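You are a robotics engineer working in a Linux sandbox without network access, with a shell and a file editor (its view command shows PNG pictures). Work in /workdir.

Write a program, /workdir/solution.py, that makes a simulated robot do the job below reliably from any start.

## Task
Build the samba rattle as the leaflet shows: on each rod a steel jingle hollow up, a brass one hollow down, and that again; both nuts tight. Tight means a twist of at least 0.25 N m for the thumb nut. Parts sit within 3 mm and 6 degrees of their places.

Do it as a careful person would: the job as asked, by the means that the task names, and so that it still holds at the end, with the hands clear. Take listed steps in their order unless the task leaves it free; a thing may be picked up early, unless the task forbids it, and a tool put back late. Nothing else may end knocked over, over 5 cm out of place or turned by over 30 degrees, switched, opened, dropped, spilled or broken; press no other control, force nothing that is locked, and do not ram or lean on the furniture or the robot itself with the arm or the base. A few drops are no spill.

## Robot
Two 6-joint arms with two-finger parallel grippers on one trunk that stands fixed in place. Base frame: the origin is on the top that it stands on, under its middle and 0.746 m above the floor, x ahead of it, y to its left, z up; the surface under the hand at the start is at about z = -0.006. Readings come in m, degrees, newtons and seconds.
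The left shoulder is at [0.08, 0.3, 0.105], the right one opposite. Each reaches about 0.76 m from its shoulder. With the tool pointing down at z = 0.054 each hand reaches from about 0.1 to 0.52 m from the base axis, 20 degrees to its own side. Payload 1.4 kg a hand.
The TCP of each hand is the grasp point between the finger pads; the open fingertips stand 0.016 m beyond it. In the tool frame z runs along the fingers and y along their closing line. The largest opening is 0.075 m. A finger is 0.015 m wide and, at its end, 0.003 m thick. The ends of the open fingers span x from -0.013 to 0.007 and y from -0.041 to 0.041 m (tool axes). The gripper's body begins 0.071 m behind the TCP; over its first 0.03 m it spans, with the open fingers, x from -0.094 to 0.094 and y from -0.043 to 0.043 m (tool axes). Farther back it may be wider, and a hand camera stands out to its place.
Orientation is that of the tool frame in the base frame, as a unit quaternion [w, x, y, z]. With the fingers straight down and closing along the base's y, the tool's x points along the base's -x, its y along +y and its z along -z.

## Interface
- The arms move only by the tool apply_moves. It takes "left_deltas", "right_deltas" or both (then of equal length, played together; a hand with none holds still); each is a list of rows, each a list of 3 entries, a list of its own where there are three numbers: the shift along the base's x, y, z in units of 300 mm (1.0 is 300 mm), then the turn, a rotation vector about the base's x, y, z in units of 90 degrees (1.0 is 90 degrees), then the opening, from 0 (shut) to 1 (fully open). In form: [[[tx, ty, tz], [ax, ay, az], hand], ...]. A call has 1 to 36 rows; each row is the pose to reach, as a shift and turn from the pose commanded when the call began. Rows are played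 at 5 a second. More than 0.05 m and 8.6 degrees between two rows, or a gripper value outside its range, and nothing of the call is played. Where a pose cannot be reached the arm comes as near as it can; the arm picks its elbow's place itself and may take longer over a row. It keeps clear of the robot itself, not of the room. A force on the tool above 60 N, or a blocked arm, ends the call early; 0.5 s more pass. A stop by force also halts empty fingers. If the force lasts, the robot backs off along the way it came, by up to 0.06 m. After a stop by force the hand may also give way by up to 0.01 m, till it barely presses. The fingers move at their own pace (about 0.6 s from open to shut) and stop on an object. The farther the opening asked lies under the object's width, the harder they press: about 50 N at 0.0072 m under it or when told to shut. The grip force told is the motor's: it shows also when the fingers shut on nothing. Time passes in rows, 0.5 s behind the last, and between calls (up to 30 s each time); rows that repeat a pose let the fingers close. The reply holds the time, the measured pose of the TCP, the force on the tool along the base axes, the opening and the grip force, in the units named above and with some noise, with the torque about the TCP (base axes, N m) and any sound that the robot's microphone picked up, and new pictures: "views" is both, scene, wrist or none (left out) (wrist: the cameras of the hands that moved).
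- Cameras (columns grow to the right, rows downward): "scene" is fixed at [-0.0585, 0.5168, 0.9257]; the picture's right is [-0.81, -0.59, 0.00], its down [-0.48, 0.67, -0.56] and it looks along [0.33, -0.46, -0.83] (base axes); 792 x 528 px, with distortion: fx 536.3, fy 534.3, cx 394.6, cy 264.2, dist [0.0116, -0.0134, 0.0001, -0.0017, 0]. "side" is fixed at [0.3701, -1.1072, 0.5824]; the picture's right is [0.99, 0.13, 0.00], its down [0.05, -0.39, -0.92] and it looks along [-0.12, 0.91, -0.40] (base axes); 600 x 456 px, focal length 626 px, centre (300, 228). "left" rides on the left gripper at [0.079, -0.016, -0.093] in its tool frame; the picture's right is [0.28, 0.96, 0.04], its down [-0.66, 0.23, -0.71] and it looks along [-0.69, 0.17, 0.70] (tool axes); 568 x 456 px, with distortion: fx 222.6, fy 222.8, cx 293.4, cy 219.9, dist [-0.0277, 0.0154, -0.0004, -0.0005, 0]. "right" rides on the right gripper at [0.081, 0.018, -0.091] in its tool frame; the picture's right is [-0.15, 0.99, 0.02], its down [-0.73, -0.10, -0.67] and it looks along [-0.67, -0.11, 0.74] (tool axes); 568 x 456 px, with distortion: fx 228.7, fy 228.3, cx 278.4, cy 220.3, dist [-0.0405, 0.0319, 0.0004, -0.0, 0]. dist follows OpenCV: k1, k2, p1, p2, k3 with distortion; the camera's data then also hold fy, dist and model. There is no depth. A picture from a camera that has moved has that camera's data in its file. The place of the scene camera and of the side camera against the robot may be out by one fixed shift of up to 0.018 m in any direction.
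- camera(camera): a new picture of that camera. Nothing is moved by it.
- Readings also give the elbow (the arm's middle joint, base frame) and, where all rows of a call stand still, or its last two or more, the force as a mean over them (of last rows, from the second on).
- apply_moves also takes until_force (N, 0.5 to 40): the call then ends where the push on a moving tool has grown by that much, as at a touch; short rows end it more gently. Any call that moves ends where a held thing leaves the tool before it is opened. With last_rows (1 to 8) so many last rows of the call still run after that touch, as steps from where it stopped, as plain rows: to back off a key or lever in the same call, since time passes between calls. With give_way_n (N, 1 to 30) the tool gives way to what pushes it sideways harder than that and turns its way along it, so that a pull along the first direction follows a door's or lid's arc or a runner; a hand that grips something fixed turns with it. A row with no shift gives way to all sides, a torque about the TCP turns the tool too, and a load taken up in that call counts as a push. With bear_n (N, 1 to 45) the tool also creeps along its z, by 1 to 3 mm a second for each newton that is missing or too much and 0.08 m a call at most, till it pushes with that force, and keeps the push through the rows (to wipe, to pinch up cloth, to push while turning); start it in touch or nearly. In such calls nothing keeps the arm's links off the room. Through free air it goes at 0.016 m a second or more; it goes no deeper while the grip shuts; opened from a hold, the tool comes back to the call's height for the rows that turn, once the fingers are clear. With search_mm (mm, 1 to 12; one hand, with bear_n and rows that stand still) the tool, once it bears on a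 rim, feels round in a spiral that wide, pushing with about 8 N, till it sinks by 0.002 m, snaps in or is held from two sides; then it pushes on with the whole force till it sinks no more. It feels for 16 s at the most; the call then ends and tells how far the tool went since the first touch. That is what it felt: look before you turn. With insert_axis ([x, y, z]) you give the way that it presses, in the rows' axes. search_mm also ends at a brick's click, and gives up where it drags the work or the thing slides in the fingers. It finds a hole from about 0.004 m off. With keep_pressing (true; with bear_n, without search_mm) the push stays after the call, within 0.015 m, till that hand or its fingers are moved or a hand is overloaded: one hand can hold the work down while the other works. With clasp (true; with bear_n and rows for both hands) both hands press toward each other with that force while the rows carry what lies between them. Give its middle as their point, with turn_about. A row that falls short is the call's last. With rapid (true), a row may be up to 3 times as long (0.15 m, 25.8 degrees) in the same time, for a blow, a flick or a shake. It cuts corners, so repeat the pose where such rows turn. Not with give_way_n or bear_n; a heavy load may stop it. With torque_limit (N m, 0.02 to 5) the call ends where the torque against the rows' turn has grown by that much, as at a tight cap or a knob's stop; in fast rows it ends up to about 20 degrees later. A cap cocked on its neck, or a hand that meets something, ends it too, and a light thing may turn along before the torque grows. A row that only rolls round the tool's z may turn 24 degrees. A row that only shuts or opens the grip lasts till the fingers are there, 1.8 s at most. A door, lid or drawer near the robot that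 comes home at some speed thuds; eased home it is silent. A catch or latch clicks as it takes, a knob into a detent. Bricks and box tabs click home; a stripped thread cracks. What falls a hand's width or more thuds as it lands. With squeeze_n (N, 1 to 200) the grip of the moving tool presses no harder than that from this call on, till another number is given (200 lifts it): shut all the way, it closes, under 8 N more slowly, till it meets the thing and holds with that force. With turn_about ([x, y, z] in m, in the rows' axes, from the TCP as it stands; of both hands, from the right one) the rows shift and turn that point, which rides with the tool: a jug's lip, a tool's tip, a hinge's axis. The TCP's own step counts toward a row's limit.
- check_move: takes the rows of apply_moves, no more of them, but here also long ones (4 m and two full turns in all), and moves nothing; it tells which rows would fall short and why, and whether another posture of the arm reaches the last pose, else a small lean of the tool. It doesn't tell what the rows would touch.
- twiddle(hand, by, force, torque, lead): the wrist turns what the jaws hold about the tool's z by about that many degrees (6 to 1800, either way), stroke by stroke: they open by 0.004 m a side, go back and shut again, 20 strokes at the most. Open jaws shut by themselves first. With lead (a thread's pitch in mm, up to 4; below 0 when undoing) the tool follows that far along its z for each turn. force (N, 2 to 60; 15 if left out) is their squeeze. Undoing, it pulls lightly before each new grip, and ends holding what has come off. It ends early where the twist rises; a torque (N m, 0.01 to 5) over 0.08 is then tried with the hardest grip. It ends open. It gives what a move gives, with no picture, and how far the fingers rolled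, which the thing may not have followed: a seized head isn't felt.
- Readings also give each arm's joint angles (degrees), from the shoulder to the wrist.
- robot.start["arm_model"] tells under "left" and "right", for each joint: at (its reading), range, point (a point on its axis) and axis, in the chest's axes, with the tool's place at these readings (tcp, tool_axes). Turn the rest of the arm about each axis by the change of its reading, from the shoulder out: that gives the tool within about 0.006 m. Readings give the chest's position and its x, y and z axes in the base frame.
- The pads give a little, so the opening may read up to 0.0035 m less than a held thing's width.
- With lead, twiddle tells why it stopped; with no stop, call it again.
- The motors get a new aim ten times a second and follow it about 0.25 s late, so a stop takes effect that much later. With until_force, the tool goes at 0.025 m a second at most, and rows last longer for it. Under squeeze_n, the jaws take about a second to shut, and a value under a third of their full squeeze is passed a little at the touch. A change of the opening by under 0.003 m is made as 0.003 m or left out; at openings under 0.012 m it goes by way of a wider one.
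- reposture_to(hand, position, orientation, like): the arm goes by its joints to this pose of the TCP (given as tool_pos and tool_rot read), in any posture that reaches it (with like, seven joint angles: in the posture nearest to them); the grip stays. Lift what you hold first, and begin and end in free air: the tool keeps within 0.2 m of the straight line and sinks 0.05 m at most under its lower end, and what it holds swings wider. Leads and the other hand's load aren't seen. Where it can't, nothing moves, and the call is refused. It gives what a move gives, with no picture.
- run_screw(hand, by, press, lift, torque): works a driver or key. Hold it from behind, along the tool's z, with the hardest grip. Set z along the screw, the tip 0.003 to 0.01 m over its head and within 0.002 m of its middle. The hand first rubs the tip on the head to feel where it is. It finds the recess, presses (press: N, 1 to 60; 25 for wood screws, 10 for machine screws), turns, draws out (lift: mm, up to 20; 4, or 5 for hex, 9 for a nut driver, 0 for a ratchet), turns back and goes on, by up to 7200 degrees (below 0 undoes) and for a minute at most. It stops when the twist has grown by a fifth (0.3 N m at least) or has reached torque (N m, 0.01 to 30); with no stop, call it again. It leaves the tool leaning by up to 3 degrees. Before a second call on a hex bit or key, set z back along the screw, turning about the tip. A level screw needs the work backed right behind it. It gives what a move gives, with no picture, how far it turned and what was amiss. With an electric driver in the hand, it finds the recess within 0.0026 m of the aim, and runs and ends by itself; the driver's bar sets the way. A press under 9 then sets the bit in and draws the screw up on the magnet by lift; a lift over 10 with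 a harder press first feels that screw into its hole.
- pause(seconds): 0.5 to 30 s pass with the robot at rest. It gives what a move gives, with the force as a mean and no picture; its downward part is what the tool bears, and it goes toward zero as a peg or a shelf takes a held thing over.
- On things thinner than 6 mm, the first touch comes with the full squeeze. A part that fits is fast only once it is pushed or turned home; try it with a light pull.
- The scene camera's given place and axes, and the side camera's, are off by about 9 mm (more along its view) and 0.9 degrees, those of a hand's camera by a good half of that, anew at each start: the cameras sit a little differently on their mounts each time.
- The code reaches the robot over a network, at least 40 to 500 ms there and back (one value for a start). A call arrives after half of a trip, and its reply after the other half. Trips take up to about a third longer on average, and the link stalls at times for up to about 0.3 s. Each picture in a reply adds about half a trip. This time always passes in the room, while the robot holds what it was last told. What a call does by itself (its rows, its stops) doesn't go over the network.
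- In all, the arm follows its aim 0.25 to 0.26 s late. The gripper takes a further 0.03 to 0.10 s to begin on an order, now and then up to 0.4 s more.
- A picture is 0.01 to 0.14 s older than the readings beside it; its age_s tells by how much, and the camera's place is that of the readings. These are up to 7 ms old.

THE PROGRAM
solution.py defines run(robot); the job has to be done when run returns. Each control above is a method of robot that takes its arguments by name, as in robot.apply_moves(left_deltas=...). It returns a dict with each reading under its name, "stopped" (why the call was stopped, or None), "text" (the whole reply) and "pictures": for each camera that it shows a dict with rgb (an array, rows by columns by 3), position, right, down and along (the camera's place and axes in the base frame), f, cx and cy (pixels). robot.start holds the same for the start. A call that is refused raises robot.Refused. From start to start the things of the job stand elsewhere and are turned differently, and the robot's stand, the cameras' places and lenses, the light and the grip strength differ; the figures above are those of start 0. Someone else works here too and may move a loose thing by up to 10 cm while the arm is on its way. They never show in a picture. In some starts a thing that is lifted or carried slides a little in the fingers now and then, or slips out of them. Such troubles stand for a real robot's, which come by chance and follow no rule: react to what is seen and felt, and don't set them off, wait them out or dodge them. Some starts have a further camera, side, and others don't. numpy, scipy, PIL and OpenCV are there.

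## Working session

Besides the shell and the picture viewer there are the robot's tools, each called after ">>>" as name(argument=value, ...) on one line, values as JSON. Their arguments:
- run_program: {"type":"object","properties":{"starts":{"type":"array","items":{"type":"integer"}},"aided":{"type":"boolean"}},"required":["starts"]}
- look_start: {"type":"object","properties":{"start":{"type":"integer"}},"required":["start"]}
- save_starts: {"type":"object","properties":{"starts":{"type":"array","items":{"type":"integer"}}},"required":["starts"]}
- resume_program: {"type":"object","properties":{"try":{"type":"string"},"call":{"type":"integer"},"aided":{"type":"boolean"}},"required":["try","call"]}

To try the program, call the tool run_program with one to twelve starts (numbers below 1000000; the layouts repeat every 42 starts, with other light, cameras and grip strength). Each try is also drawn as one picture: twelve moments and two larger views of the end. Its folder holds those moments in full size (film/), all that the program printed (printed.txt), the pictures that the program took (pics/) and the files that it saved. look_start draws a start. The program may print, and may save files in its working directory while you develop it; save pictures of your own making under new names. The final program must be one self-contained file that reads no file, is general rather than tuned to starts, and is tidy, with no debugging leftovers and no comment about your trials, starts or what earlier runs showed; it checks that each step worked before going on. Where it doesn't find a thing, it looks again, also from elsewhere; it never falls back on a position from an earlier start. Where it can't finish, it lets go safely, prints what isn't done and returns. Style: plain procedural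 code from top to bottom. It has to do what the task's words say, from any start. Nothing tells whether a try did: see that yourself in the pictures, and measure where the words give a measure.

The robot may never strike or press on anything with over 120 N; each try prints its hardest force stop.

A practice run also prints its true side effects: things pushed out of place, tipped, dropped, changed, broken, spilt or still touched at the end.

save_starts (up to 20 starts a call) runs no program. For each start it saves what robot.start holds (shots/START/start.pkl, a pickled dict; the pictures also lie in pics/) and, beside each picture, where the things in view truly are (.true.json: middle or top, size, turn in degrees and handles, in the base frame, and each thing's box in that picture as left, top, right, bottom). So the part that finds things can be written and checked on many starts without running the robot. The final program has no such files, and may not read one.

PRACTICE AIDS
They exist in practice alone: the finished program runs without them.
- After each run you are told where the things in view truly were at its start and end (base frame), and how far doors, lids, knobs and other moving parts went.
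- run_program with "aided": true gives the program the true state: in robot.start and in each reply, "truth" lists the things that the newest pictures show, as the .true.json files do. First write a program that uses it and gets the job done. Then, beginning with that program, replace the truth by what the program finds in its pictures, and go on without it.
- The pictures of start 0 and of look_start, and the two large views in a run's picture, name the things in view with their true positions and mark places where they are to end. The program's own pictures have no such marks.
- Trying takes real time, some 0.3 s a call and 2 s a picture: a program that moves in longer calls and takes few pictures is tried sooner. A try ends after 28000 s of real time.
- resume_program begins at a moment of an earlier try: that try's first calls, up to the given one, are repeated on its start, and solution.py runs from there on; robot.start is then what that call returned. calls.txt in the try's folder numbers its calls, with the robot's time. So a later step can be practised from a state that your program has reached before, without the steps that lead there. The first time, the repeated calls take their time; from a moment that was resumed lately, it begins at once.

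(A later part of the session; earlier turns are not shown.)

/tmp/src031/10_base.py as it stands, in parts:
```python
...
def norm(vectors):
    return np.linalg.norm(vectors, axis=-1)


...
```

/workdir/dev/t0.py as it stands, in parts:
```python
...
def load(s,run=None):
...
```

View /workdir/runs/031_start181/film.png

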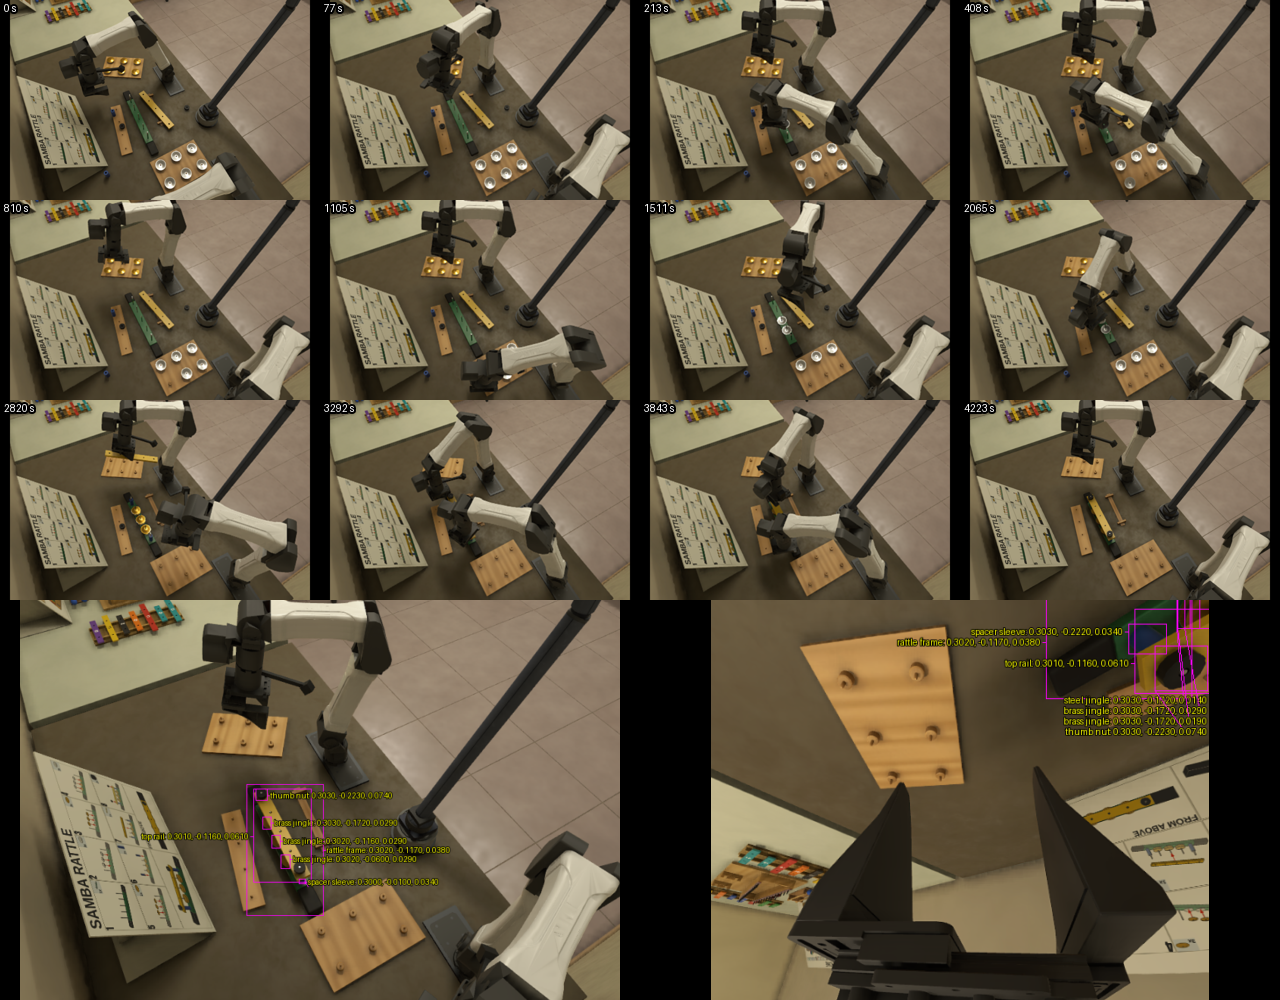

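```bash
cd /workdir; ls runs/031_start181/pics | head -40 | tr '\n' ' '; cat src/50_find.py; cat src/48_table.py
```

```text
000_left.json 000_left.png 000_right.json 000_right.png 000_scene.json 000_scene.png 000_side.json 000_side.png 003_left.json 003_left.png 006_left.json 006_left.png 008_left.json 008_left.png 011_left.json 011_left.png 013_left.json 013_left.png 016_left.json 016_left.png 018_left.json 018_left.png 021_left.json 021_left.png 023_left.json 023_left.png 026_left.json 026_left.png 028_left.json 028_left.png 031_left.json 031_left.png 033_left.json 033_left.png 037_right.json 037_right.png 039_right.json 039_right.png 042_right.json 042_right.png 

# ---------------------------------------------------------------- finding things

SURVEY = DEG * np.array([
    [0, 0, 88, 85, 90, 0], [-20, -12, 104, 76, 90, 20], [-20, -10, 98, 85, 80, 110], [45, -5, 92, 85, 80, 95],
    [45, 12, 78, 84, 100, 30], [55, -12, 100, 78, 90, -5], [70, 0, 88, 85, 80, -50], [55, 0, 88, 85, 105, -110],
    [15, 0, 88, 85, 105, -115], [-10, -5, 92, 85, 78, -85], [25, 5, 80, 82, 90, -25], [0, 5, 82, 85, 100, 50],
    [0, -24, 110, 85, 90, 0]])
CLOSE_SURVEY = np.vstack([np.linspace(a, b, 2, endpoint=False) for a, b in zip(SURVEY, np.roll(SURVEY, -1, axis=0))])
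SIDE_LOOKS = DEG * np.array([[-50, -14, 102, 85, 90, -10], [-50, -14, 102, 85, 90, 55]])
LEANS = {"steel": (0, 180, 20, 45), "brass": (0, 180, 20, 45), "sleeve": (0, 90), "rail": [0], "nut": (0, 90, 180)}


def shows(view, place):
    """Whether a place is in a view, and hidden neither by the hand nor by the robot's mast and shoulders."""
    sight = np.linspace(place[:2, 3], view.camera[:2, 3], 40)[:, None]
    stands = [view.arm.points[0, :2], view.arm.other.points[0, :2], [0, 0]]
    around = carry(pose(place[:3, 3]), ring(16, 0, count=6))[None]
    return norm(sight - stands).min() > 45 * MM and sample(view.mask, pixels(view, around)).all()


def best_views(views, place, count=5):
    """The nearest views that show this place."""
    showing = [view for view in views if shows(view, place)]
    return sorted(showing, key=lambda view: norm(view.camera[:3, 3] - place[:3, 3]))[:count]


def resting_poses(kind, place):
    """The ways in which a part can lie at a place, on the table or on a board."""
    turns = [(heading(place[:3, 0]), tilt) for tilt in LEANS[kind] if tilt % 180 == 0]
    turns += [(turn * DEG, tilt) for tilt in LEANS[kind] if tilt % 180
              for turn in range(0, 180 if kind == "sleeve" else 360, 15 if tilt == 90 else 40)]
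    lying = [tilted(place[:3, 3], turn, tilt * DEG) for turn, tilt in turns]
    return [raised(way, floor * MM - underside(kind, way)) for way in lying for floor in (0, 8)]


def play_of(kind, place):
    """How far a resting part may be from where it is guessed."""
    turn = 15 if kind == "nut" else 2
    if kind in JINGLES:
        return leeway(3, 1.5, 2 if np.sin(lean(place)) < 0.1 else 8, turn)
    if np.sin(lean(place)) > 0.7:
        return np.array([1.5 * MM, 3 * MM, 3 * MM, 8 * DEG, 0.5 * DEG, turn * DEG])
    return leeway(3, 1.5, 0.2, turn)


def fitted_near(views, kind, guesses, most, step=2):
    """The pose of a resting part within so many mm of one of the guesses, and how well it is borne out."""
    shape, fits = SHAPES[kind], []
    for guess in guesses[0], searched(views, shape, guesses, level_shifts(most, step)):
        place, support = fitted(views, shape, guess, play_of(kind, guess))
        fits.append((place, (support + np.mean([on_edges(view, shape, place) for view in views])) / 2))
    return max(fits, key=lambda fit: fit[1])


def on_peg(kind, place):
    return kind in JINGLES and abs(place[2, 3] - STORED_AT[kind]) < 3 * MM and lean(place) < 8 * DEG


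def hole_contrast(view, kind, place):
    """How much the spot where a jingle's hole should be stands out from all around it. In a bowl it is fainter."""
    middles = SHAPES[kind][0][1].mean(axis=0) + level_shifts(1, 1)[:, None]
    spots = pixels(view, carry(place, middles + np.vstack([np.zeros(3), ring(4.5, 0, count=8)])))
    colours = np.log(sample(view.image, spots) + 10)
    colours = colours - 0.6 * colours.mean(axis=2, keepdims=True)
    return norm(colours[:, 1:] - colours[:, :1]).min(axis=1).max() + 0.1 * (middles[0, 0, 2] * place[2, 2] < 0)


def which_way_up(views, kind, place):
    """A jingle's outline is the same either way up, but off its peg its hole tells."""
    if kind not in JINGLES or on_peg(kind, place):
        return place
    return max(place, place @ pose(axes=rot([np.pi, 0, 0])),
               key=lambda way: sum(hole_contrast(view, kind, way) for view in views))


def settle(views, kind, place):
    """How a part lies near a place, and how well the views bear that out."""
    stored, support = fitted_near(views, kind, [place], 24 if kind == "sleeve" else 6)
    likely = abs(stored[2, 3] - place[2, 3]) < 3 * MM
    if support < 0.68 or not likely:
        other, other_support = fitted_near(views, kind, resting_poses(kind, place), 24 if kind == "sleeve" else 12)
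        if other_support > support + 0.1 * likely:
            return which_way_up(views, kind, other), other_support
    return which_way_up(views, kind, stored), support


def find(shop, views, kind, count):
    """The poses of up to so many loose parts of a kind."""
    found, pins = [], [shop.frame @ pose([x * MM, 0, 0]) for x in RODS + POSTS]
    for lift in (0, -13 * MM):
        for place in candidates(views, kind, shop.table > -25 * MM, lift):
            near, sure = best_views(views, place, 8 if kind == "rail" else 5), [fit[0] for fit in found if fit[1] > 0.6]
            if near and len(sure) < count and all(apart(place, other) > 18 * MM for other in sure):
                place, support = settle(near, kind, place)
                note("find", kind, place[:3, 3] / MM, round(lean(place) / DEG), round(support, 2))  # dev
                doubts = [apart(place, other) < 12 * MM for other in shop.empty + [part.place for part in shop.loose]]
                if support > 0.42 and all(apart(place, pin) > 8 * MM for pin in pins):
                    found.append((place, support - 0.2 * sum(doubts)))
    places = []
    for place, _ in sorted(found, key=lambda fit: -fit[1]):
        if all(apart(place, other) > 16 * MM for other in places):
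            places.append(place)
    return places[:count]


def find_frame(shop, views, guesses, along, across):
    """Find the frame within so many mm of one of the guesses, and give its pose as these views have it."""
    shape, best = assembly(shop.built), (None, 0.25)
    shifts = corners(np.arange(-along, along + 1, 2), np.arange(-across, across + 1), [0])
    for guess in guesses:
        near = best_views(views, guess, 8) or views
        guess = searched(near, shape, [guess], shifts @ guess[:3, :3].T)
        best = max(best, fitted(near, shape, guess, leeway(2, 1.2, 0.25, 1)), key=lambda fit: fit[1])
    place = best[0]
    require(place is not None, "the frame is not where it was")
    note("frame", step_between(shop.frame, place) * SHOW, round(best[1], 2))  # dev
    sketch(views[-1], (list(shop.built), place))  # dev
    shop.frame = pose(place[:3, 3] * [1, 1, 0], rot(UP * heading(place[:3, 0])))
    return place


def seek_frame(shop, views):
    """Find the frame where it was or, from many views, anywhere: by its bar or by the rail on top of it."""
    places = [shop.frame] if shop.built else []
    if len(views) > 1:
        places += candidates(views, "frame")[:2]
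        if any(part.kind == "rail" for part in shop.built):
            places += candidates(views, "rail", lift=50 * MM)[:2]
    turned = [place @ pose(axes=rot(UP * np.pi * (place[:3, 0] @ shop.frame[:3, 0] < 0))) for place in places]
    return find_frame(shop, views, [at_height(place, 0) for place in turned], 20, 8)


def missing(shop):
    """How many parts of each kind are still to go on the frame."""
    return Counter(COUNT) - Counter(part.kind for part in shop.built)


def take_stock(shop, views):
    """Find the frame and all the parts that are still to go on it."""
    shop.bare, shop.loose = bare_map(views), []
    seek_frame(shop, views)
    for kind, count in missing(shop).items():
        shop.loose += [SimpleNamespace(kind=kind, place=place) for place in find(shop, views, kind, count)]


def sweep(arm, postures):
    """Pictures from one arm in each of these postures."""
    views = []
    for joints in postures:
        follow(arm, [joints])
        views.append(look(arm))
    follow(arm, [FOLDED])
    return views


def side_looks(shop, arm):
    """The postures for a look beside the robot, if the table goes on there."""
    return [joints for joints in SIDE_LOOKS
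            if read_map(shop.table, hand_balls(arm, joints, FULL_OPENING)[0][None]).min() > 50 * MM]


def open_shop(robot):
    """What is known about the arms and the things, before the first look."""
    arms = [make_arm(robot, side) for side in ("left", "right")]
    arms[0].other, arms[1].other = arms[1], arms[0]
    return SimpleNamespace(robot=robot, arms=arms, frame=pose(axes=rot(UP * np.pi / 2)),
                           built=[], loose=[], pegs=[], empty=[], failed=[], tight=0)


def survey(shop):
    """Look over the table with both hands, learn the arms' errors and find all the parts."""
    arms, robot = shop.arms, shop.robot
    views = [make_view(arm, robot.start["pictures"][arm.side]) for arm in arms]
    follow(arms[1], [SURVEY[0], FOLDED])
    for arm in arms:
        views += sweep(arm, SURVEY)
        own = [view for view in views if view.arm is arm]
        find_mount(arm, own)
        rough_calibration(arm, own)
    fine_calibration(arms, views)
    shop.table = table_map(views)
    for arm in arms:
        views += sweep(arm, side_looks(shop, arm))
    take_stock(shop, views)
    shop.pegs = [part.place for part in shop.loose if on_peg(part.kind, part.place)]


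def read_map(cells, points):
    """A map's values at rows of points."""
    return sample(cells, ((points - MAP[0, 0])[..., :2] / CELL).clip(0, [540, 940]))


def depth_inside(region, gaps):
    """How far each cell lies inside a region, once gaps of so many cells in it are closed."""
    region = cv2.morphologyEx(region, cv2.MORPH_CLOSE, cv2.getStructuringElement(cv2.MORPH_ELLIPSE, (gaps, gaps)))
    return CELL * (cv2.distanceTransform(region, cv2.DIST_L2, 5) - cv2.distanceTransform(1 - region, cv2.DIST_L2, 5))


def roughness(view):
    shade = np.log(cv2.GaussianBlur(view.image, (0, 0), 1.2) + 10)
    return cv2.morphologyEx(shade, cv2.MORPH_GRADIENT, np.ones((3, 3))).max(axis=2)


def bare_map(views):
    """For each cell of the map, how far it is from anything that lies on the table."""
    rough = np.nan_to_num(blended(views, 4 * MM, roughness), nan=1)
    smooth = rough < max(0.055, 2 * np.percentile(rough[MIDDLE], 30))
    patches = cv2.connectedComponents(smooth.astype(np.uint8), connectivity=4)[1]
    return depth_inside((patches == np.bincount(patches[smooth & MIDDLE]).argmax()).astype(np.uint8), 5) + 3 * MM


def table_map(views):
    """For each cell of the map, how far it lies inside the open table, clear of walls and leaflet."""
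    red, green, blue = [blended(views, 0, lambda view: np.log(view.image[..., channel] + 3)) for channel in range(3)]
    tint = cv2.GaussianBlur(np.nan_to_num(np.dstack([red - green + 0.02, 0.5 * (blue - green)])), (0, 0), 1)
    bare = bare_map(views) > 4 * MM
    usual = np.median(tint[bare & MIDDLE], axis=0)
    wooden = (tint[..., 0] > 0.1) & (tint[..., 1] < -0.08)
    by_robot = np.all(np.abs(MAP - [0.055, 0, 0]) < [0.1, 0.43, 1], axis=-1)
    plain = (tint @ usual > 0.55 * usual @ usual) & (unit(tint) @ unit(usual) > 0.85) | wooden | bare | by_robot
    plain = cv2.morphologyEx(plain.astype(np.uint8), cv2.MORPH_OPEN, np.ones((3, 3), np.uint8))
    outline = max(cv2.findContours(plain, cv2.RETR_EXTERNAL, cv2.CHAIN_APPROX_SIMPLE)[0], key=cv2.contourArea)
    return depth_inside(cv2.fillPoly(np.zeros_like(plain), [outline], 1), 25)
```

```bash
cd /workdir; cat src/10_base.py src/20_arm.py src/30_move.py
```

```text
"""Build the samba rattle: twelve jingles, two sleeves, the top rail and two thumb nuts.

Lengths are in metres and angles in radians. Poses are 4 x 4 matrices in the base frame,
shifted so that the table top is at z = 0.
"""
from collections import Counter
from itertools import combinations, product
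from types import SimpleNamespace

import cv2
import numpy as np
from scipy.optimize import least_squares, linear_sum_assignment
from scipy.spatial.transform import Rotation

MM = 0.001
DEG = np.pi / 180
UP = np.array([0.0, 0.0, 1.0])


# ---------------------------------------------------------------- poses

def norm(vectors):
    return np.linalg.norm(vectors, axis=-1)


def unit(vectors):
    return vectors / np.maximum(norm(vectors), 1e-12)[..., None]


def rot(vector):
    return cv2.Rodrigues(np.array(vector, float))[0]


def pose(place=(0, 0, 0), axes=np.eye(3)):
    matrix = np.eye(4)
    matrix[:3, :3], matrix[:3, 3] = axes, place
    return matrix


def tilted(place, bearing, angle):
    """The pose at a place whose z axis leans by this angle toward the bearing."""
    return pose(place, rot(UP * bearing) @ rot([0, angle, 0]))


def inverse(frame):
    return pose(-frame[:3, 3] @ frame[:3, :3], frame[:3, :3].T)


def carry(frame, points):
    return np.asarray(points, float) @ frame[:3, :3].T + frame[:3, 3]


def turn_about(point, vector):
    turn = rot(vector)
    return pose(point - turn @ point, turn)


def nudged(frame, step):
    """The pose shifted by step[:3] and turned about its own origin by step[3:]."""
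    return pose(frame[:3, 3] + step[:3], rot(step[3:]) @ frame[:3, :3])


def step_between(first, second):
    turn = Rotation.from_matrix(second[:3, :3] @ first[:3, :3].T).as_rotvec()
    return np.concatenate([second[:3, 3] - first[:3, 3], turn])


def alike(first, second, distance, angle):
    return norm(step_between(first, second) / np.repeat([distance, angle], 3)) < 1


def raised(frame, height):
    return pose(UP * height) @ frame


def at_height(frame, height):
    return raised(frame, height - frame[2, 3])


def apart(first, second):
    """The level distance between two poses."""
    return norm(first[:2, 3] - second[:2, 3])


def heading(vector):
    return np.arctan2(vector[1], vector[0])


def wrapped(angle):
    return (angle + np.pi) % (2 * np.pi) - np.pi


def bearing_of(tool):
    """The level direction in which a hand and its camera face."""
    return heading(np.cross(tool[:3, 1], UP))


def lean(frame):
    """The angle between a pose's z axis and the vertical."""
    return np.arccos(np.clip(frame[2, 2], -1, 1))


# ---------------------------------------------------------------- the arm's model

JOINTS = [0, 1, 3, 4, 5, 6]
FULL_OPENING = 75 * MM
FOLDED = np.array([-20, -16, 104, 85, 90, 0]) * DEG            # out of the other arm's way
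HAND_CENTRE = np.array([-40, 0, -116]) * MM                    # of mass, in the tool frame
SAG = np.array([0, 1.2, 0, 1.6, 2.0, 0]) * DEG                 # per metre of the hand's lever
SLACK = np.array([0, 0.05, 0, 0.18, 0.14, 0.14]) * DEG         # gear play that gravity takes up
BACKLASH = np.array([0.16, 0.03, 0, 0.02, 0.06, 0.05]) * DEG   # gear play that motion takes up
FRICTION = np.array([0.25, 0.58, 0.58, 0.43, 0.47, 0.38]) * DEG  # a joint trails its aim by this
MOST_DRAG = np.array([0.9, 0.9, 0.9, 1.8, 1.8, 1.8]) * DEG     # and by this much more at worst
STIFFNESS = np.array([80, 80, 80, 12, 10, 8])                  # N m per radian

# An arm's errors: six joint offsets, then shift and turn of its base, then of its tool.
ERROR_MEAN = np.r_[0, 0.5 * DEG, 0.5 * DEG, np.zeros(7), -1 * DEG, 0, -0.7 * MM, 0, -1.2 * MM, 0, -0.24 * DEG, 0]
ERROR_SPREAD = np.r_[np.array([0.6, 0.6, 0.6, 4, 3, 3]) * DEG, np.full(3, 40 * MM),
                     np.array([0.3, 0.6, 0.01]) * DEG, np.full(3, 0.4 * MM), np.full(3, 0.2 * DEG)]


def read_pose(reply, side):
    w, x, y, z = reply[side + "_tool_rot"]
    return pose(reply[side + "_tool_pos"], Rotation.from_quat([x, y, z, w]).as_matrix())


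def make_arm(robot, side):
    model = robot.start["arm_model"][side]
    chest = pose(robot.start["chest position"], np.array(robot.start["chest axes"]).T)
    tool_axes = Rotation.from_matrix(np.array(model["tool_axes"]).T).as_matrix()
    arm = SimpleNamespace(
        robot=robot, side=side, mirror=1 if side == "left" else -1,
        zero=np.radians(model["at"])[JOINTS], limits=np.radians(model["range"])[JOINTS],
        points=carry(chest, model["point"])[JOINTS],
        axes=unit(np.array(model["axis"])[JOINTS] @ chest[:3, :3].T),
        tool=chest @ pose(model["tcp"], tool_axes),
        errors=ERROR_MEAN.copy(), play=np.zeros(6), drag=np.zeros(6), grip=FULL_OPENING,
        balance=np.float32(1), load=np.zeros((0, 4)), rest=FOLDED)
    arm.joints = arm.zero
    take_readings(arm, robot.start)
    arm.aim = arm.joints
    picture = robot.start["pictures"][side]
    camera_axes = Rotation.from_matrix(np.array([picture["right"], picture["down"], picture["along"]]).T)
    arm.mount = inverse(read_pose(robot.start, side)) @ pose(picture["position"], camera_axes.as_matrix())
    return arm


def chain(arm, joints):
    """The tool's pose and the joints' axes and places for a flawless arm."""
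    link, axes, points = np.eye(4), [], []
    for axis, point, angle in zip(arm.axes, arm.points, joints - arm.zero):
        axes.append(link[:3, :3] @ axis)
        points.append(carry(link, point))
        link = link @ turn_about(point, axis * angle)
    return link @ arm.tool, np.array(axes), np.array(points)


def jacobian(arm, joints, point=(0, 0, 0)):
    """How a point of the tool shifts and how the tool turns with each joint."""
    tool, axes, points = chain(arm, joints)
    return np.vstack([np.cross(axes, carry(tool, point) - points).T, axes.T])


def true_pose(arm, joints, errors=None):
    """Where the tool really is at these joint readings."""
    errors = arm.errors if errors is None else errors
    tool, axes, points = chain(arm, joints)
    reach = carry(tool, HAND_CENTRE) - points
    lever = reach[:, 0] * axes[:, 1] - reach[:, 1] * axes[:, 0]
    bent = joints + errors[:6] + SAG * lever + SLACK * np.tanh(lever / 0.01)
    return nudged(np.eye(4), errors[6:12]) @ chain(arm, bent)[0] @ nudged(np.eye(4), errors[12:])


def tool_now(arm):
    return true_pose(arm, arm.joints + arm.play)


def joints_for(arm, goal, seed=None, margin=0.7 * DEG):
    """The joint readings that put the tool at the goal, or None if it is out of reach."""
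    if seed is None:
        bearing = heading(carry(goal, HAND_CENTRE) - arm.points[0])
        roll = heading(rot(-UP * bearing) @ np.cross(goal[:3, 1], UP))
        seed = np.array([-arm.mirror * bearing, 0.3, 1.5, 1.1, np.pi / 2, arm.mirror * roll])
    joints = seed
    for _ in range(20):
        miss = step_between(true_pose(arm, joints), goal)
        if norm(miss) < 2e-5:
            inside = (joints > arm.limits[:, 0] + margin) & (joints < arm.limits[:, 1] - margin)
            return joints if inside.all() else None
        change = np.linalg.lstsq(jacobian(arm, joints), miss, rcond=1e-3)[0]
        joints = joints + change * min(1, 0.5 / np.abs(change).max())
    return None


def take_readings(arm, reply):
    """Merge the joint angles and the tool pose of a reply, which are rounded differently."""
    joints = np.radians(reply[arm.side + "_joint angles"])[JOINTS]
    weight = np.repeat([1 / (0.1 * MM), 1 / (0.06 * DEG)], 3)
    slope = jacobian(arm, joints) * weight[:, None]
    miss = step_between(chain(arm, joints)[0], read_pose(reply, arm.side)) * weight
    joints = joints + np.linalg.solve(slope.T @ slope + np.eye(6) / (0.04 * DEG) ** 2, slope.T @ miss)
    arm.play = np.clip(arm.play - (joints - arm.joints), -BACKLASH, BACKLASH)
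    arm.joints = joints
    arm.opening = reply[arm.side + "_opening"]
    arm.reply = reply


# ---------------------------------------------------------------- moving

def rows_for(arm, path):
    start = chain(arm, arm.aim)[0]
    steps = [step_between(start, chain(arm, joints)[0]) for joints in path]
    for before, step in zip(steps, steps[1:]):
        if norm(step[3:] - before[3:]) > np.pi:    # the turn goes on past half a circle
            step[3:] -= 2 * np.pi * unit(step[3:])
    return [[(step[:3] / 0.3).tolist(), (step[3:] / (np.pi / 2)).tolist(), float(arm.grip / FULL_OPENING)]
            for step in steps]


def filled_in(arm, waypoints, stride):
    """A joint path from the present aim through the waypoints, in steps that fit a row."""
    path = [arm.aim]
    for goal in waypoints:
        start = path[-1]
        speeds = np.array([jacobian(arm, joints) @ (goal - start) for joints in np.linspace(start, goal, 3)])
        count = int(max(norm(speeds[:, :3]).max() / stride, norm(speeds[:, 3:]).max() / (8 * DEG))) + 1
        path.extend(np.linspace(start, goal, count + 1)[1:])
    return path[1:]


def follow(arm, waypoints, stride=35 * MM, press=None, **options):
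    """Send the arm's aim through these joint angles. False if it was stopped or fell short.

    In touch with something, the tool presses down with so many newtons. In free air, where the
    joints come to rest tells what else drags on them, and the next aims allow for that.
    """
    aims = [joints + arm.drag - (press or 0) * jacobian(arm, joints)[2] / STIFFNESS for joints in waypoints]
    low, high = arm.limits[:, 0] + 0.4 * DEG, arm.limits[:, 1] - 0.4 * DEG
    if np.abs(arm.aim - arm.aim.clip(low, high)).max() > 0.1 * DEG:
        aims.insert(0, arm.aim.clip(low + 2 * DEG, high - 2 * DEG))
    path = filled_in(arm, np.clip(aims, low, high), stride)
    path = np.clip(path + path[-1:], low, high)
    for part in np.array_split(path, (len(path) + 19) // 20):
        reply = arm.robot.apply_moves(**{arm.side + "_deltas": rows_for(arm, part)}, **options)
        take_readings(arm, reply)
        take_readings(arm.other, reply)
        if reply["stopped"] or "out of reach" in reply["text"]:
            arm.aim, arm.other.aim = arm.joints, arm.other.joints
            return False
        arm.aim = part[-1]
    if press is None:
        lag = arm.aim - arm.joints
        arm.drag = np.clip(0.9 * arm.drag, lag - FRICTION, lag + FRICTION).clip(-MOST_DRAG, MOST_DRAG)
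    return True


def correct_aim(arm):
    """If a bent arm lags far behind with nothing pulling on it, the robot has changed its aim."""
    if arm.joints[2] > 60 * DEG and norm(arm.reply[arm.side + "_torque"]) < 0.12:
        arm.aim = arm.joints + arm.drag + np.clip(arm.aim - arm.joints - arm.drag, -FRICTION, FRICTION)


def lead(change):
    """How far the aim must run ahead for the joints to make this change against their friction."""
    return FRICTION * np.clip(change / (0.15 * DEG), -1, 1)


def straight(arm, goal, stride=12 * MM, **options):
    """Move the tool along a straight line, as far as that is within reach."""
    start, path = tool_now(arm), [arm.joints]
    step = step_between(start, goal)
    count = int(max(norm(step[:3]) / (15 * MM), norm(step[3:]) / (7 * DEG))) + 1
    for share in np.linspace(0, 1, count + 1)[1:]:
        joints = joints_for(arm, nudged(start, step * share), path[-1], margin=0)
        if joints is None:
            break
        path.append(joints)
    leads = [lead((b - a) * count) for a, b in zip(path, path[1:])] or [0]
    aims = [joints + ahead for joints, ahead in zip(path, leads[:1] + leads)]
    return follow(arm, aims, stride, **options) and len(path) > count


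def descend(arm, goal):
    """Go slowly down to a pose, and again if the arm stays short of it. False if something is in the way."""
    for _ in range(3):
        straight(arm, goal, 6 * MM)
        if tool_now(arm)[2, 3] < goal[2, 3] + 8 * MM:
            return True
    return False


def nudge(arm, change, **options):
    """Change some joints a little, while friction keeps the others still."""
    return follow(arm, [arm.joints + change + FRICTION * np.sign(change)], 4 * MM, **options)


def sink(arm, point, distance):
    """Lower a point of the tool by the shoulder alone, which keeps it best on its line."""
    return nudge(arm, -distance / jacobian(arm, arm.joints, point)[2, 1] * np.eye(6)[1], press=0)


def bring(arm, point, target, tolerance):
    """Bring a point of the tool over a target, and about to its height."""
    axes = tool_now(arm)[:3, :3]
    for _ in range(8):
        miss = target - carry(tool_now(arm), point)
        if norm(miss[:2]) < tolerance and abs(miss[2]) < 1.5 * MM:
            return True
        goal = pose(target - axes @ point, axes)
        if (norm(miss[:2]) > 2.5 * MM or abs(miss[2]) > 10 * MM) and joints_for(arm, goal, arm.joints, 0) is not None:
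            straight(arm, goal)
        else:
            by_wrist = np.sin(arm.joints[4]) > 0.64 and arm.joints[3] < arm.limits[3, 1] - 1.5 * DEG
            levers = jacobian(arm, arm.joints, point)[:3] * ([0, 1, 0, 1, 1, 0] if by_wrist else [1, 1, 1, 0, 0, 0])
            change = np.linalg.pinv(levers) @ miss
            change *= min(1, 3 * DEG / np.abs(change).max())
            needed = np.abs(change) * norm(levers.T) > np.where(np.eye(6)[1], MM, 0.6 * tolerance)
            before = arm.joints  # dev
            nudge(arm, change * needed)
            note("nudge", change * needed / DEG, (arm.joints - before) / DEG, arm.drag / DEG)  # dev
    return False


def set_grip(arm, opening, press=0):
    arm.grip = float(np.clip(opening, 0, FULL_OPENING))
    follow(arm, [arm.joints] * 3, press=press)


def holding(arm):
    return arm.opening > arm.grip + 2 * MM


def require(condition, trouble):
    if not condition:
        raise RuntimeError(trouble)
```

```bash
cd /workdir; ls runs/031_start181/pics | grep -E '^0(5[5-9]|6)' | grep png | tr '\n' ' '; python3 - <<'E'
from PIL import Image
import glob
d='runs/031_start181/pics/'
fs=[d+'000_scene.png',d+'000_side.png',d+'057_left.png',d+'059_left.png',d+'006_left.png',d+'000_left.png']
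im=Image.new('RGB',(1800,960))
for i,f in enumerate(fs):
    try:
        a=Image.open(f);a.thumbnail((600,480));im.paste(a,(600*(i%3),480*(i//3)))
    except Exception as e: print(e)
im.save('/tmp/a.png')
E
python3 - <<'E'
import pickle
L=pickle.load(open('/workdir/runs/031_start181/log.pkl','rb'))
seen={}
for e in L[:70]:
    for t in e[2].get('truth',[]) or []:
        seen[t['name']]=t
for k,t in seen.items(): print(k,t.get('centre'),t.get('size'),t.get('yaw'))
E
ls -d runs/*start13 runs/*start55 runs/*start97 runs/*start139 2>/dev/null
```

```text
057_right.png 059_right.png 062_right.png 064_right.png 067_right.png [Errno 2] No such file or directory: 'runs/031_start181/pics/057_left.png'
[Errno 2] No such file or directory: 'runs/031_start181/pics/059_left.png'
rattle frame [0.306, -0.127, 0.038] [0.37, 0.037, 0.089] -91.0
steel jingle [0.309, 0.112, 0.016] [0.044, 0.042, 0.005] -96.0
brass jingle [0.302, -0.56, 0.014] [0.044, 0.042, 0.005] -115.0
top rail [0.209, -0.145, 0.012] [0.25, 0.032, 0.01] 101.0
spacer sleeve [0.405, -0.208, 0.024] [0.018, 0.018, 0.045] -23.0
runs/018_start13
runs/026_start139
```

```bash
cd /workdir; ls runs/031_start181/pics | grep -E '^0(4[5-9]|5)' | grep png | tr '\n' ' '; python3 - <<'E'
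from PIL import Image
import glob
d='runs/031_start181/pics/'
fs=[d+'000_scene.png',d+'000_side.png',d+'006_left.png',d+'008_left.png',d+'026_left.png',d+'000_left.png']
im=Image.new('RGB',(1800,960))
for i,f in enumerate(fs):
    try:
        a=Image.open(f);a.thumbnail((600,480));im.paste(a,(600*(i%3),480*(i//3)))
    except Exception as e: print(e)
im.save('/tmp/a.png')
E
sed -n 52,66p runs/031_start181/calls.txt | cut -c1-150
```

```text
047_right.png 049_right.png 052_right.png 054_right.png 057_right.png 059_right.png 52 81.0 s camera
53 83.6 s apply_moves
54 83.8 s camera
55 85.5 s apply_moves
56 98.7 s apply_moves
57 99.0 s camera
58 101.3 s apply_moves
59 101.5 s camera
60 104.0 s apply_moves
61 105.8 s apply_moves
62 106.0 s camera
63 108.9 s apply_moves
64 109.2 s camera
65 112.5 s apply_moves
66 141.1 s apply_moves
```

View /tmp/a.png

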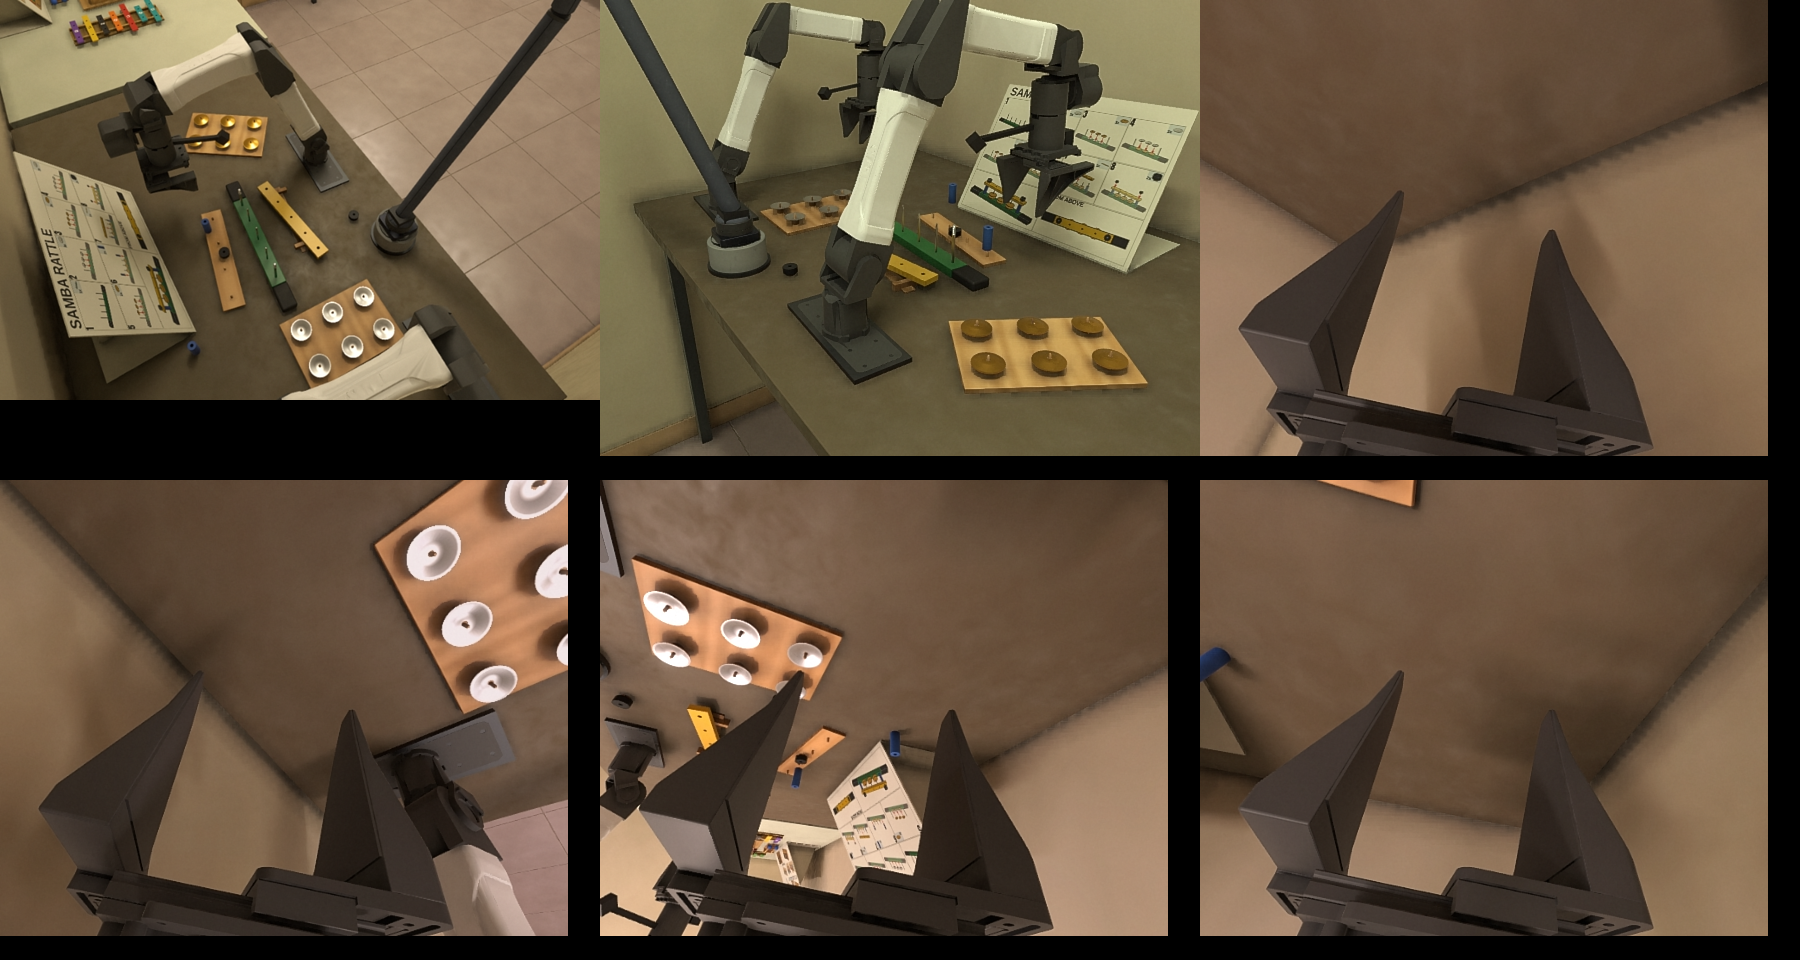

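```bash
cd /workdir; cat > dev/ff.py <<'E'
import pickle,glob,sys,numpy as np
for d in sorted(sum([glob.glob('runs/'+p+'*') for p in sys.argv[2:]],[])):
    try: L=pickle.load(open(d+'/log.pkl','rb'))
    except Exception: continue
    out=[]
    for i,e in enumerate(L):
        r=e[2]
        if e[0]=='camera': continue
        for s in('left','right'):
            if s+'_ft_force' in r:
                f=np.linalg.norm(r[s+'_ft_force']);p=r[s+'_tool_pos']
                if f>float(sys.argv[1]): out.append((round(f),i,s[0],[round(x*1000) for x in p]))
    if out: print(d[5:],len(out),sorted(out)[::-1][:3])
E
python3 dev/ff.py 16 026 027 028 029 030 031; ls dev
```

```text
026_start129 1 [(17, 729, 'r', [313, -154, 95])]
026_start131 1 [(17, 768, 'l', [373, 219, 93])]
026_start141 3 [(17, 604, 'r', [336, -96, 97]), (16, 636, 'l', [301, 106, 98]), (16, 634, 'l', [300, 105, 98])]
027_start146 1 [(20, 752, 'l', [312, 161, 101])]
027_start148 1 [(16, 722, 'l', [300, 63, 95])]
027_start149 2 [(17, 466, 'l', [393, 243, 94]), (16, 464, 'l', [393, 243, 94])]
027_start152 1 [(23, 677, 'l', [203, 418, 92])]
028_start153 3 [(20, 835, 'l', [321, 293, 91]), (18, 873, 'l', [300, 78, 94]), (16, 871, 'l', [300, 78, 94])]
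028_start155 2 [(25, 2994, 'l', [161, 137, 93]), (16, 2973, 'l', [163, 135, 108])]
028_start156 2 [(18, 861, 'l', [281, 66, 94]), (16, 863, 'l', [281, 66, 94])]
028_start157 5 [(18, 846, 'l', [357, 196, 97]), (17, 852, 'l', [356, 195, 97]), (17, 850, 'l', [356, 197, 97])]
028_start159 1 [(16, 1001, 'l', [335, 146, 100])]
028_start194 12 [(20, 634, 'l', [278, 213, 93]), (18, 1023, 'l', [248, 317, 85]), (18, 636, 'l', [278, 214, 93])]
029_start130 12 [(19, 687, 'l', [340, 196, 95]), (19, 683, 'l', [339, 196, 95]), (19, 677, 'l', [340, 196, 95])]
029_start162 5 [(18, 841, 'l', [340, 87, 101]), (17, 843, 'l', [341, 87, 100]), (17, 837, 'l', [341, 86, 101])]
029_start167 18 [(24, 1637, 'l', [221, 409, 92]), (24, 1635, 'l', [221, 409, 92]), (24, 1633, 'l', [222, 409, 92])]
030_start151 1 [(19, 560, 'l', [301, 346, 94])]
030_start183 2 [(17, 716, 'l', [299, 107, 99]), (16, 718, 'l', [299, 106, 99])]
030_start197 12 [(24, 1266, 'l', [155, 146, 95]), (24, 1256, 'l', [154, 147, 95]), (24, 1254, 'l', [155, 146, 95])]
030_start198 3 [(18, 1025, 'l', [267, 64, 94]), (17, 1029, 'l', [266, 64, 94]), (16, 1027, 'l', [267, 64, 94])]
030_start209 13 [(25, 1499, 'l', [180, 186, 92]), (25, 1497, 'l', [180, 184, 92]), (25, 1489, 'l', [180, 186, 92])]
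031_start181 8 [(35, 56, 'l', [201, 399, 189]), (33, 2016, 'l', [198, 400, 191]), (33, 1944, 'l', [196, 400, 189])]
031_start199 1 [(16, 609, 'l', [358, 191, 96])]
031_start200 1 [(20, 546, 'l', [293, 195, 95])]
aims.py
ba1.pkl
ba1.py
ba2.pkl
ba2.py
bench.py
cache
calls.py
costs.py
drops.py
drops_m.py
e1.py
e2.py
e3.py
ed.py
feas.py
ff.py
find_eval.py
finger.pkl
fingerfit.py
fingerfit2.py
fl.py
fr.py
harness.py
held_data.py
held_eval.py
held_eval2.py
held_eval3.py
ins.py
jobs.py
kin.py
lag.py
lib0.py
lib1.py
lo.py
m_check.py
m_drop.py
m_first.py
m_flip.py
m_fric.py
m_nut0.py
m_nut1.py
m_nut2.py
m_nut3.py
m_nut4.py
m_one.py
m_probe.py
m_survey.py
mkposes.py
mkshops.py
mont.py
n.sh
part_eval.py
pecks.py
pecks2.py
pics.py
pk2.py
pk3.py
poses.pkl
reg.py
replay.py
sk.py
slips.py
state.py
t0.py
t_backlash.py
t_railslide.py
t_replay.py
t_stretch.py
t_tilt.py
tilt.py
topdown.py
truths.py
tw.py
vis0.py
why.py
```

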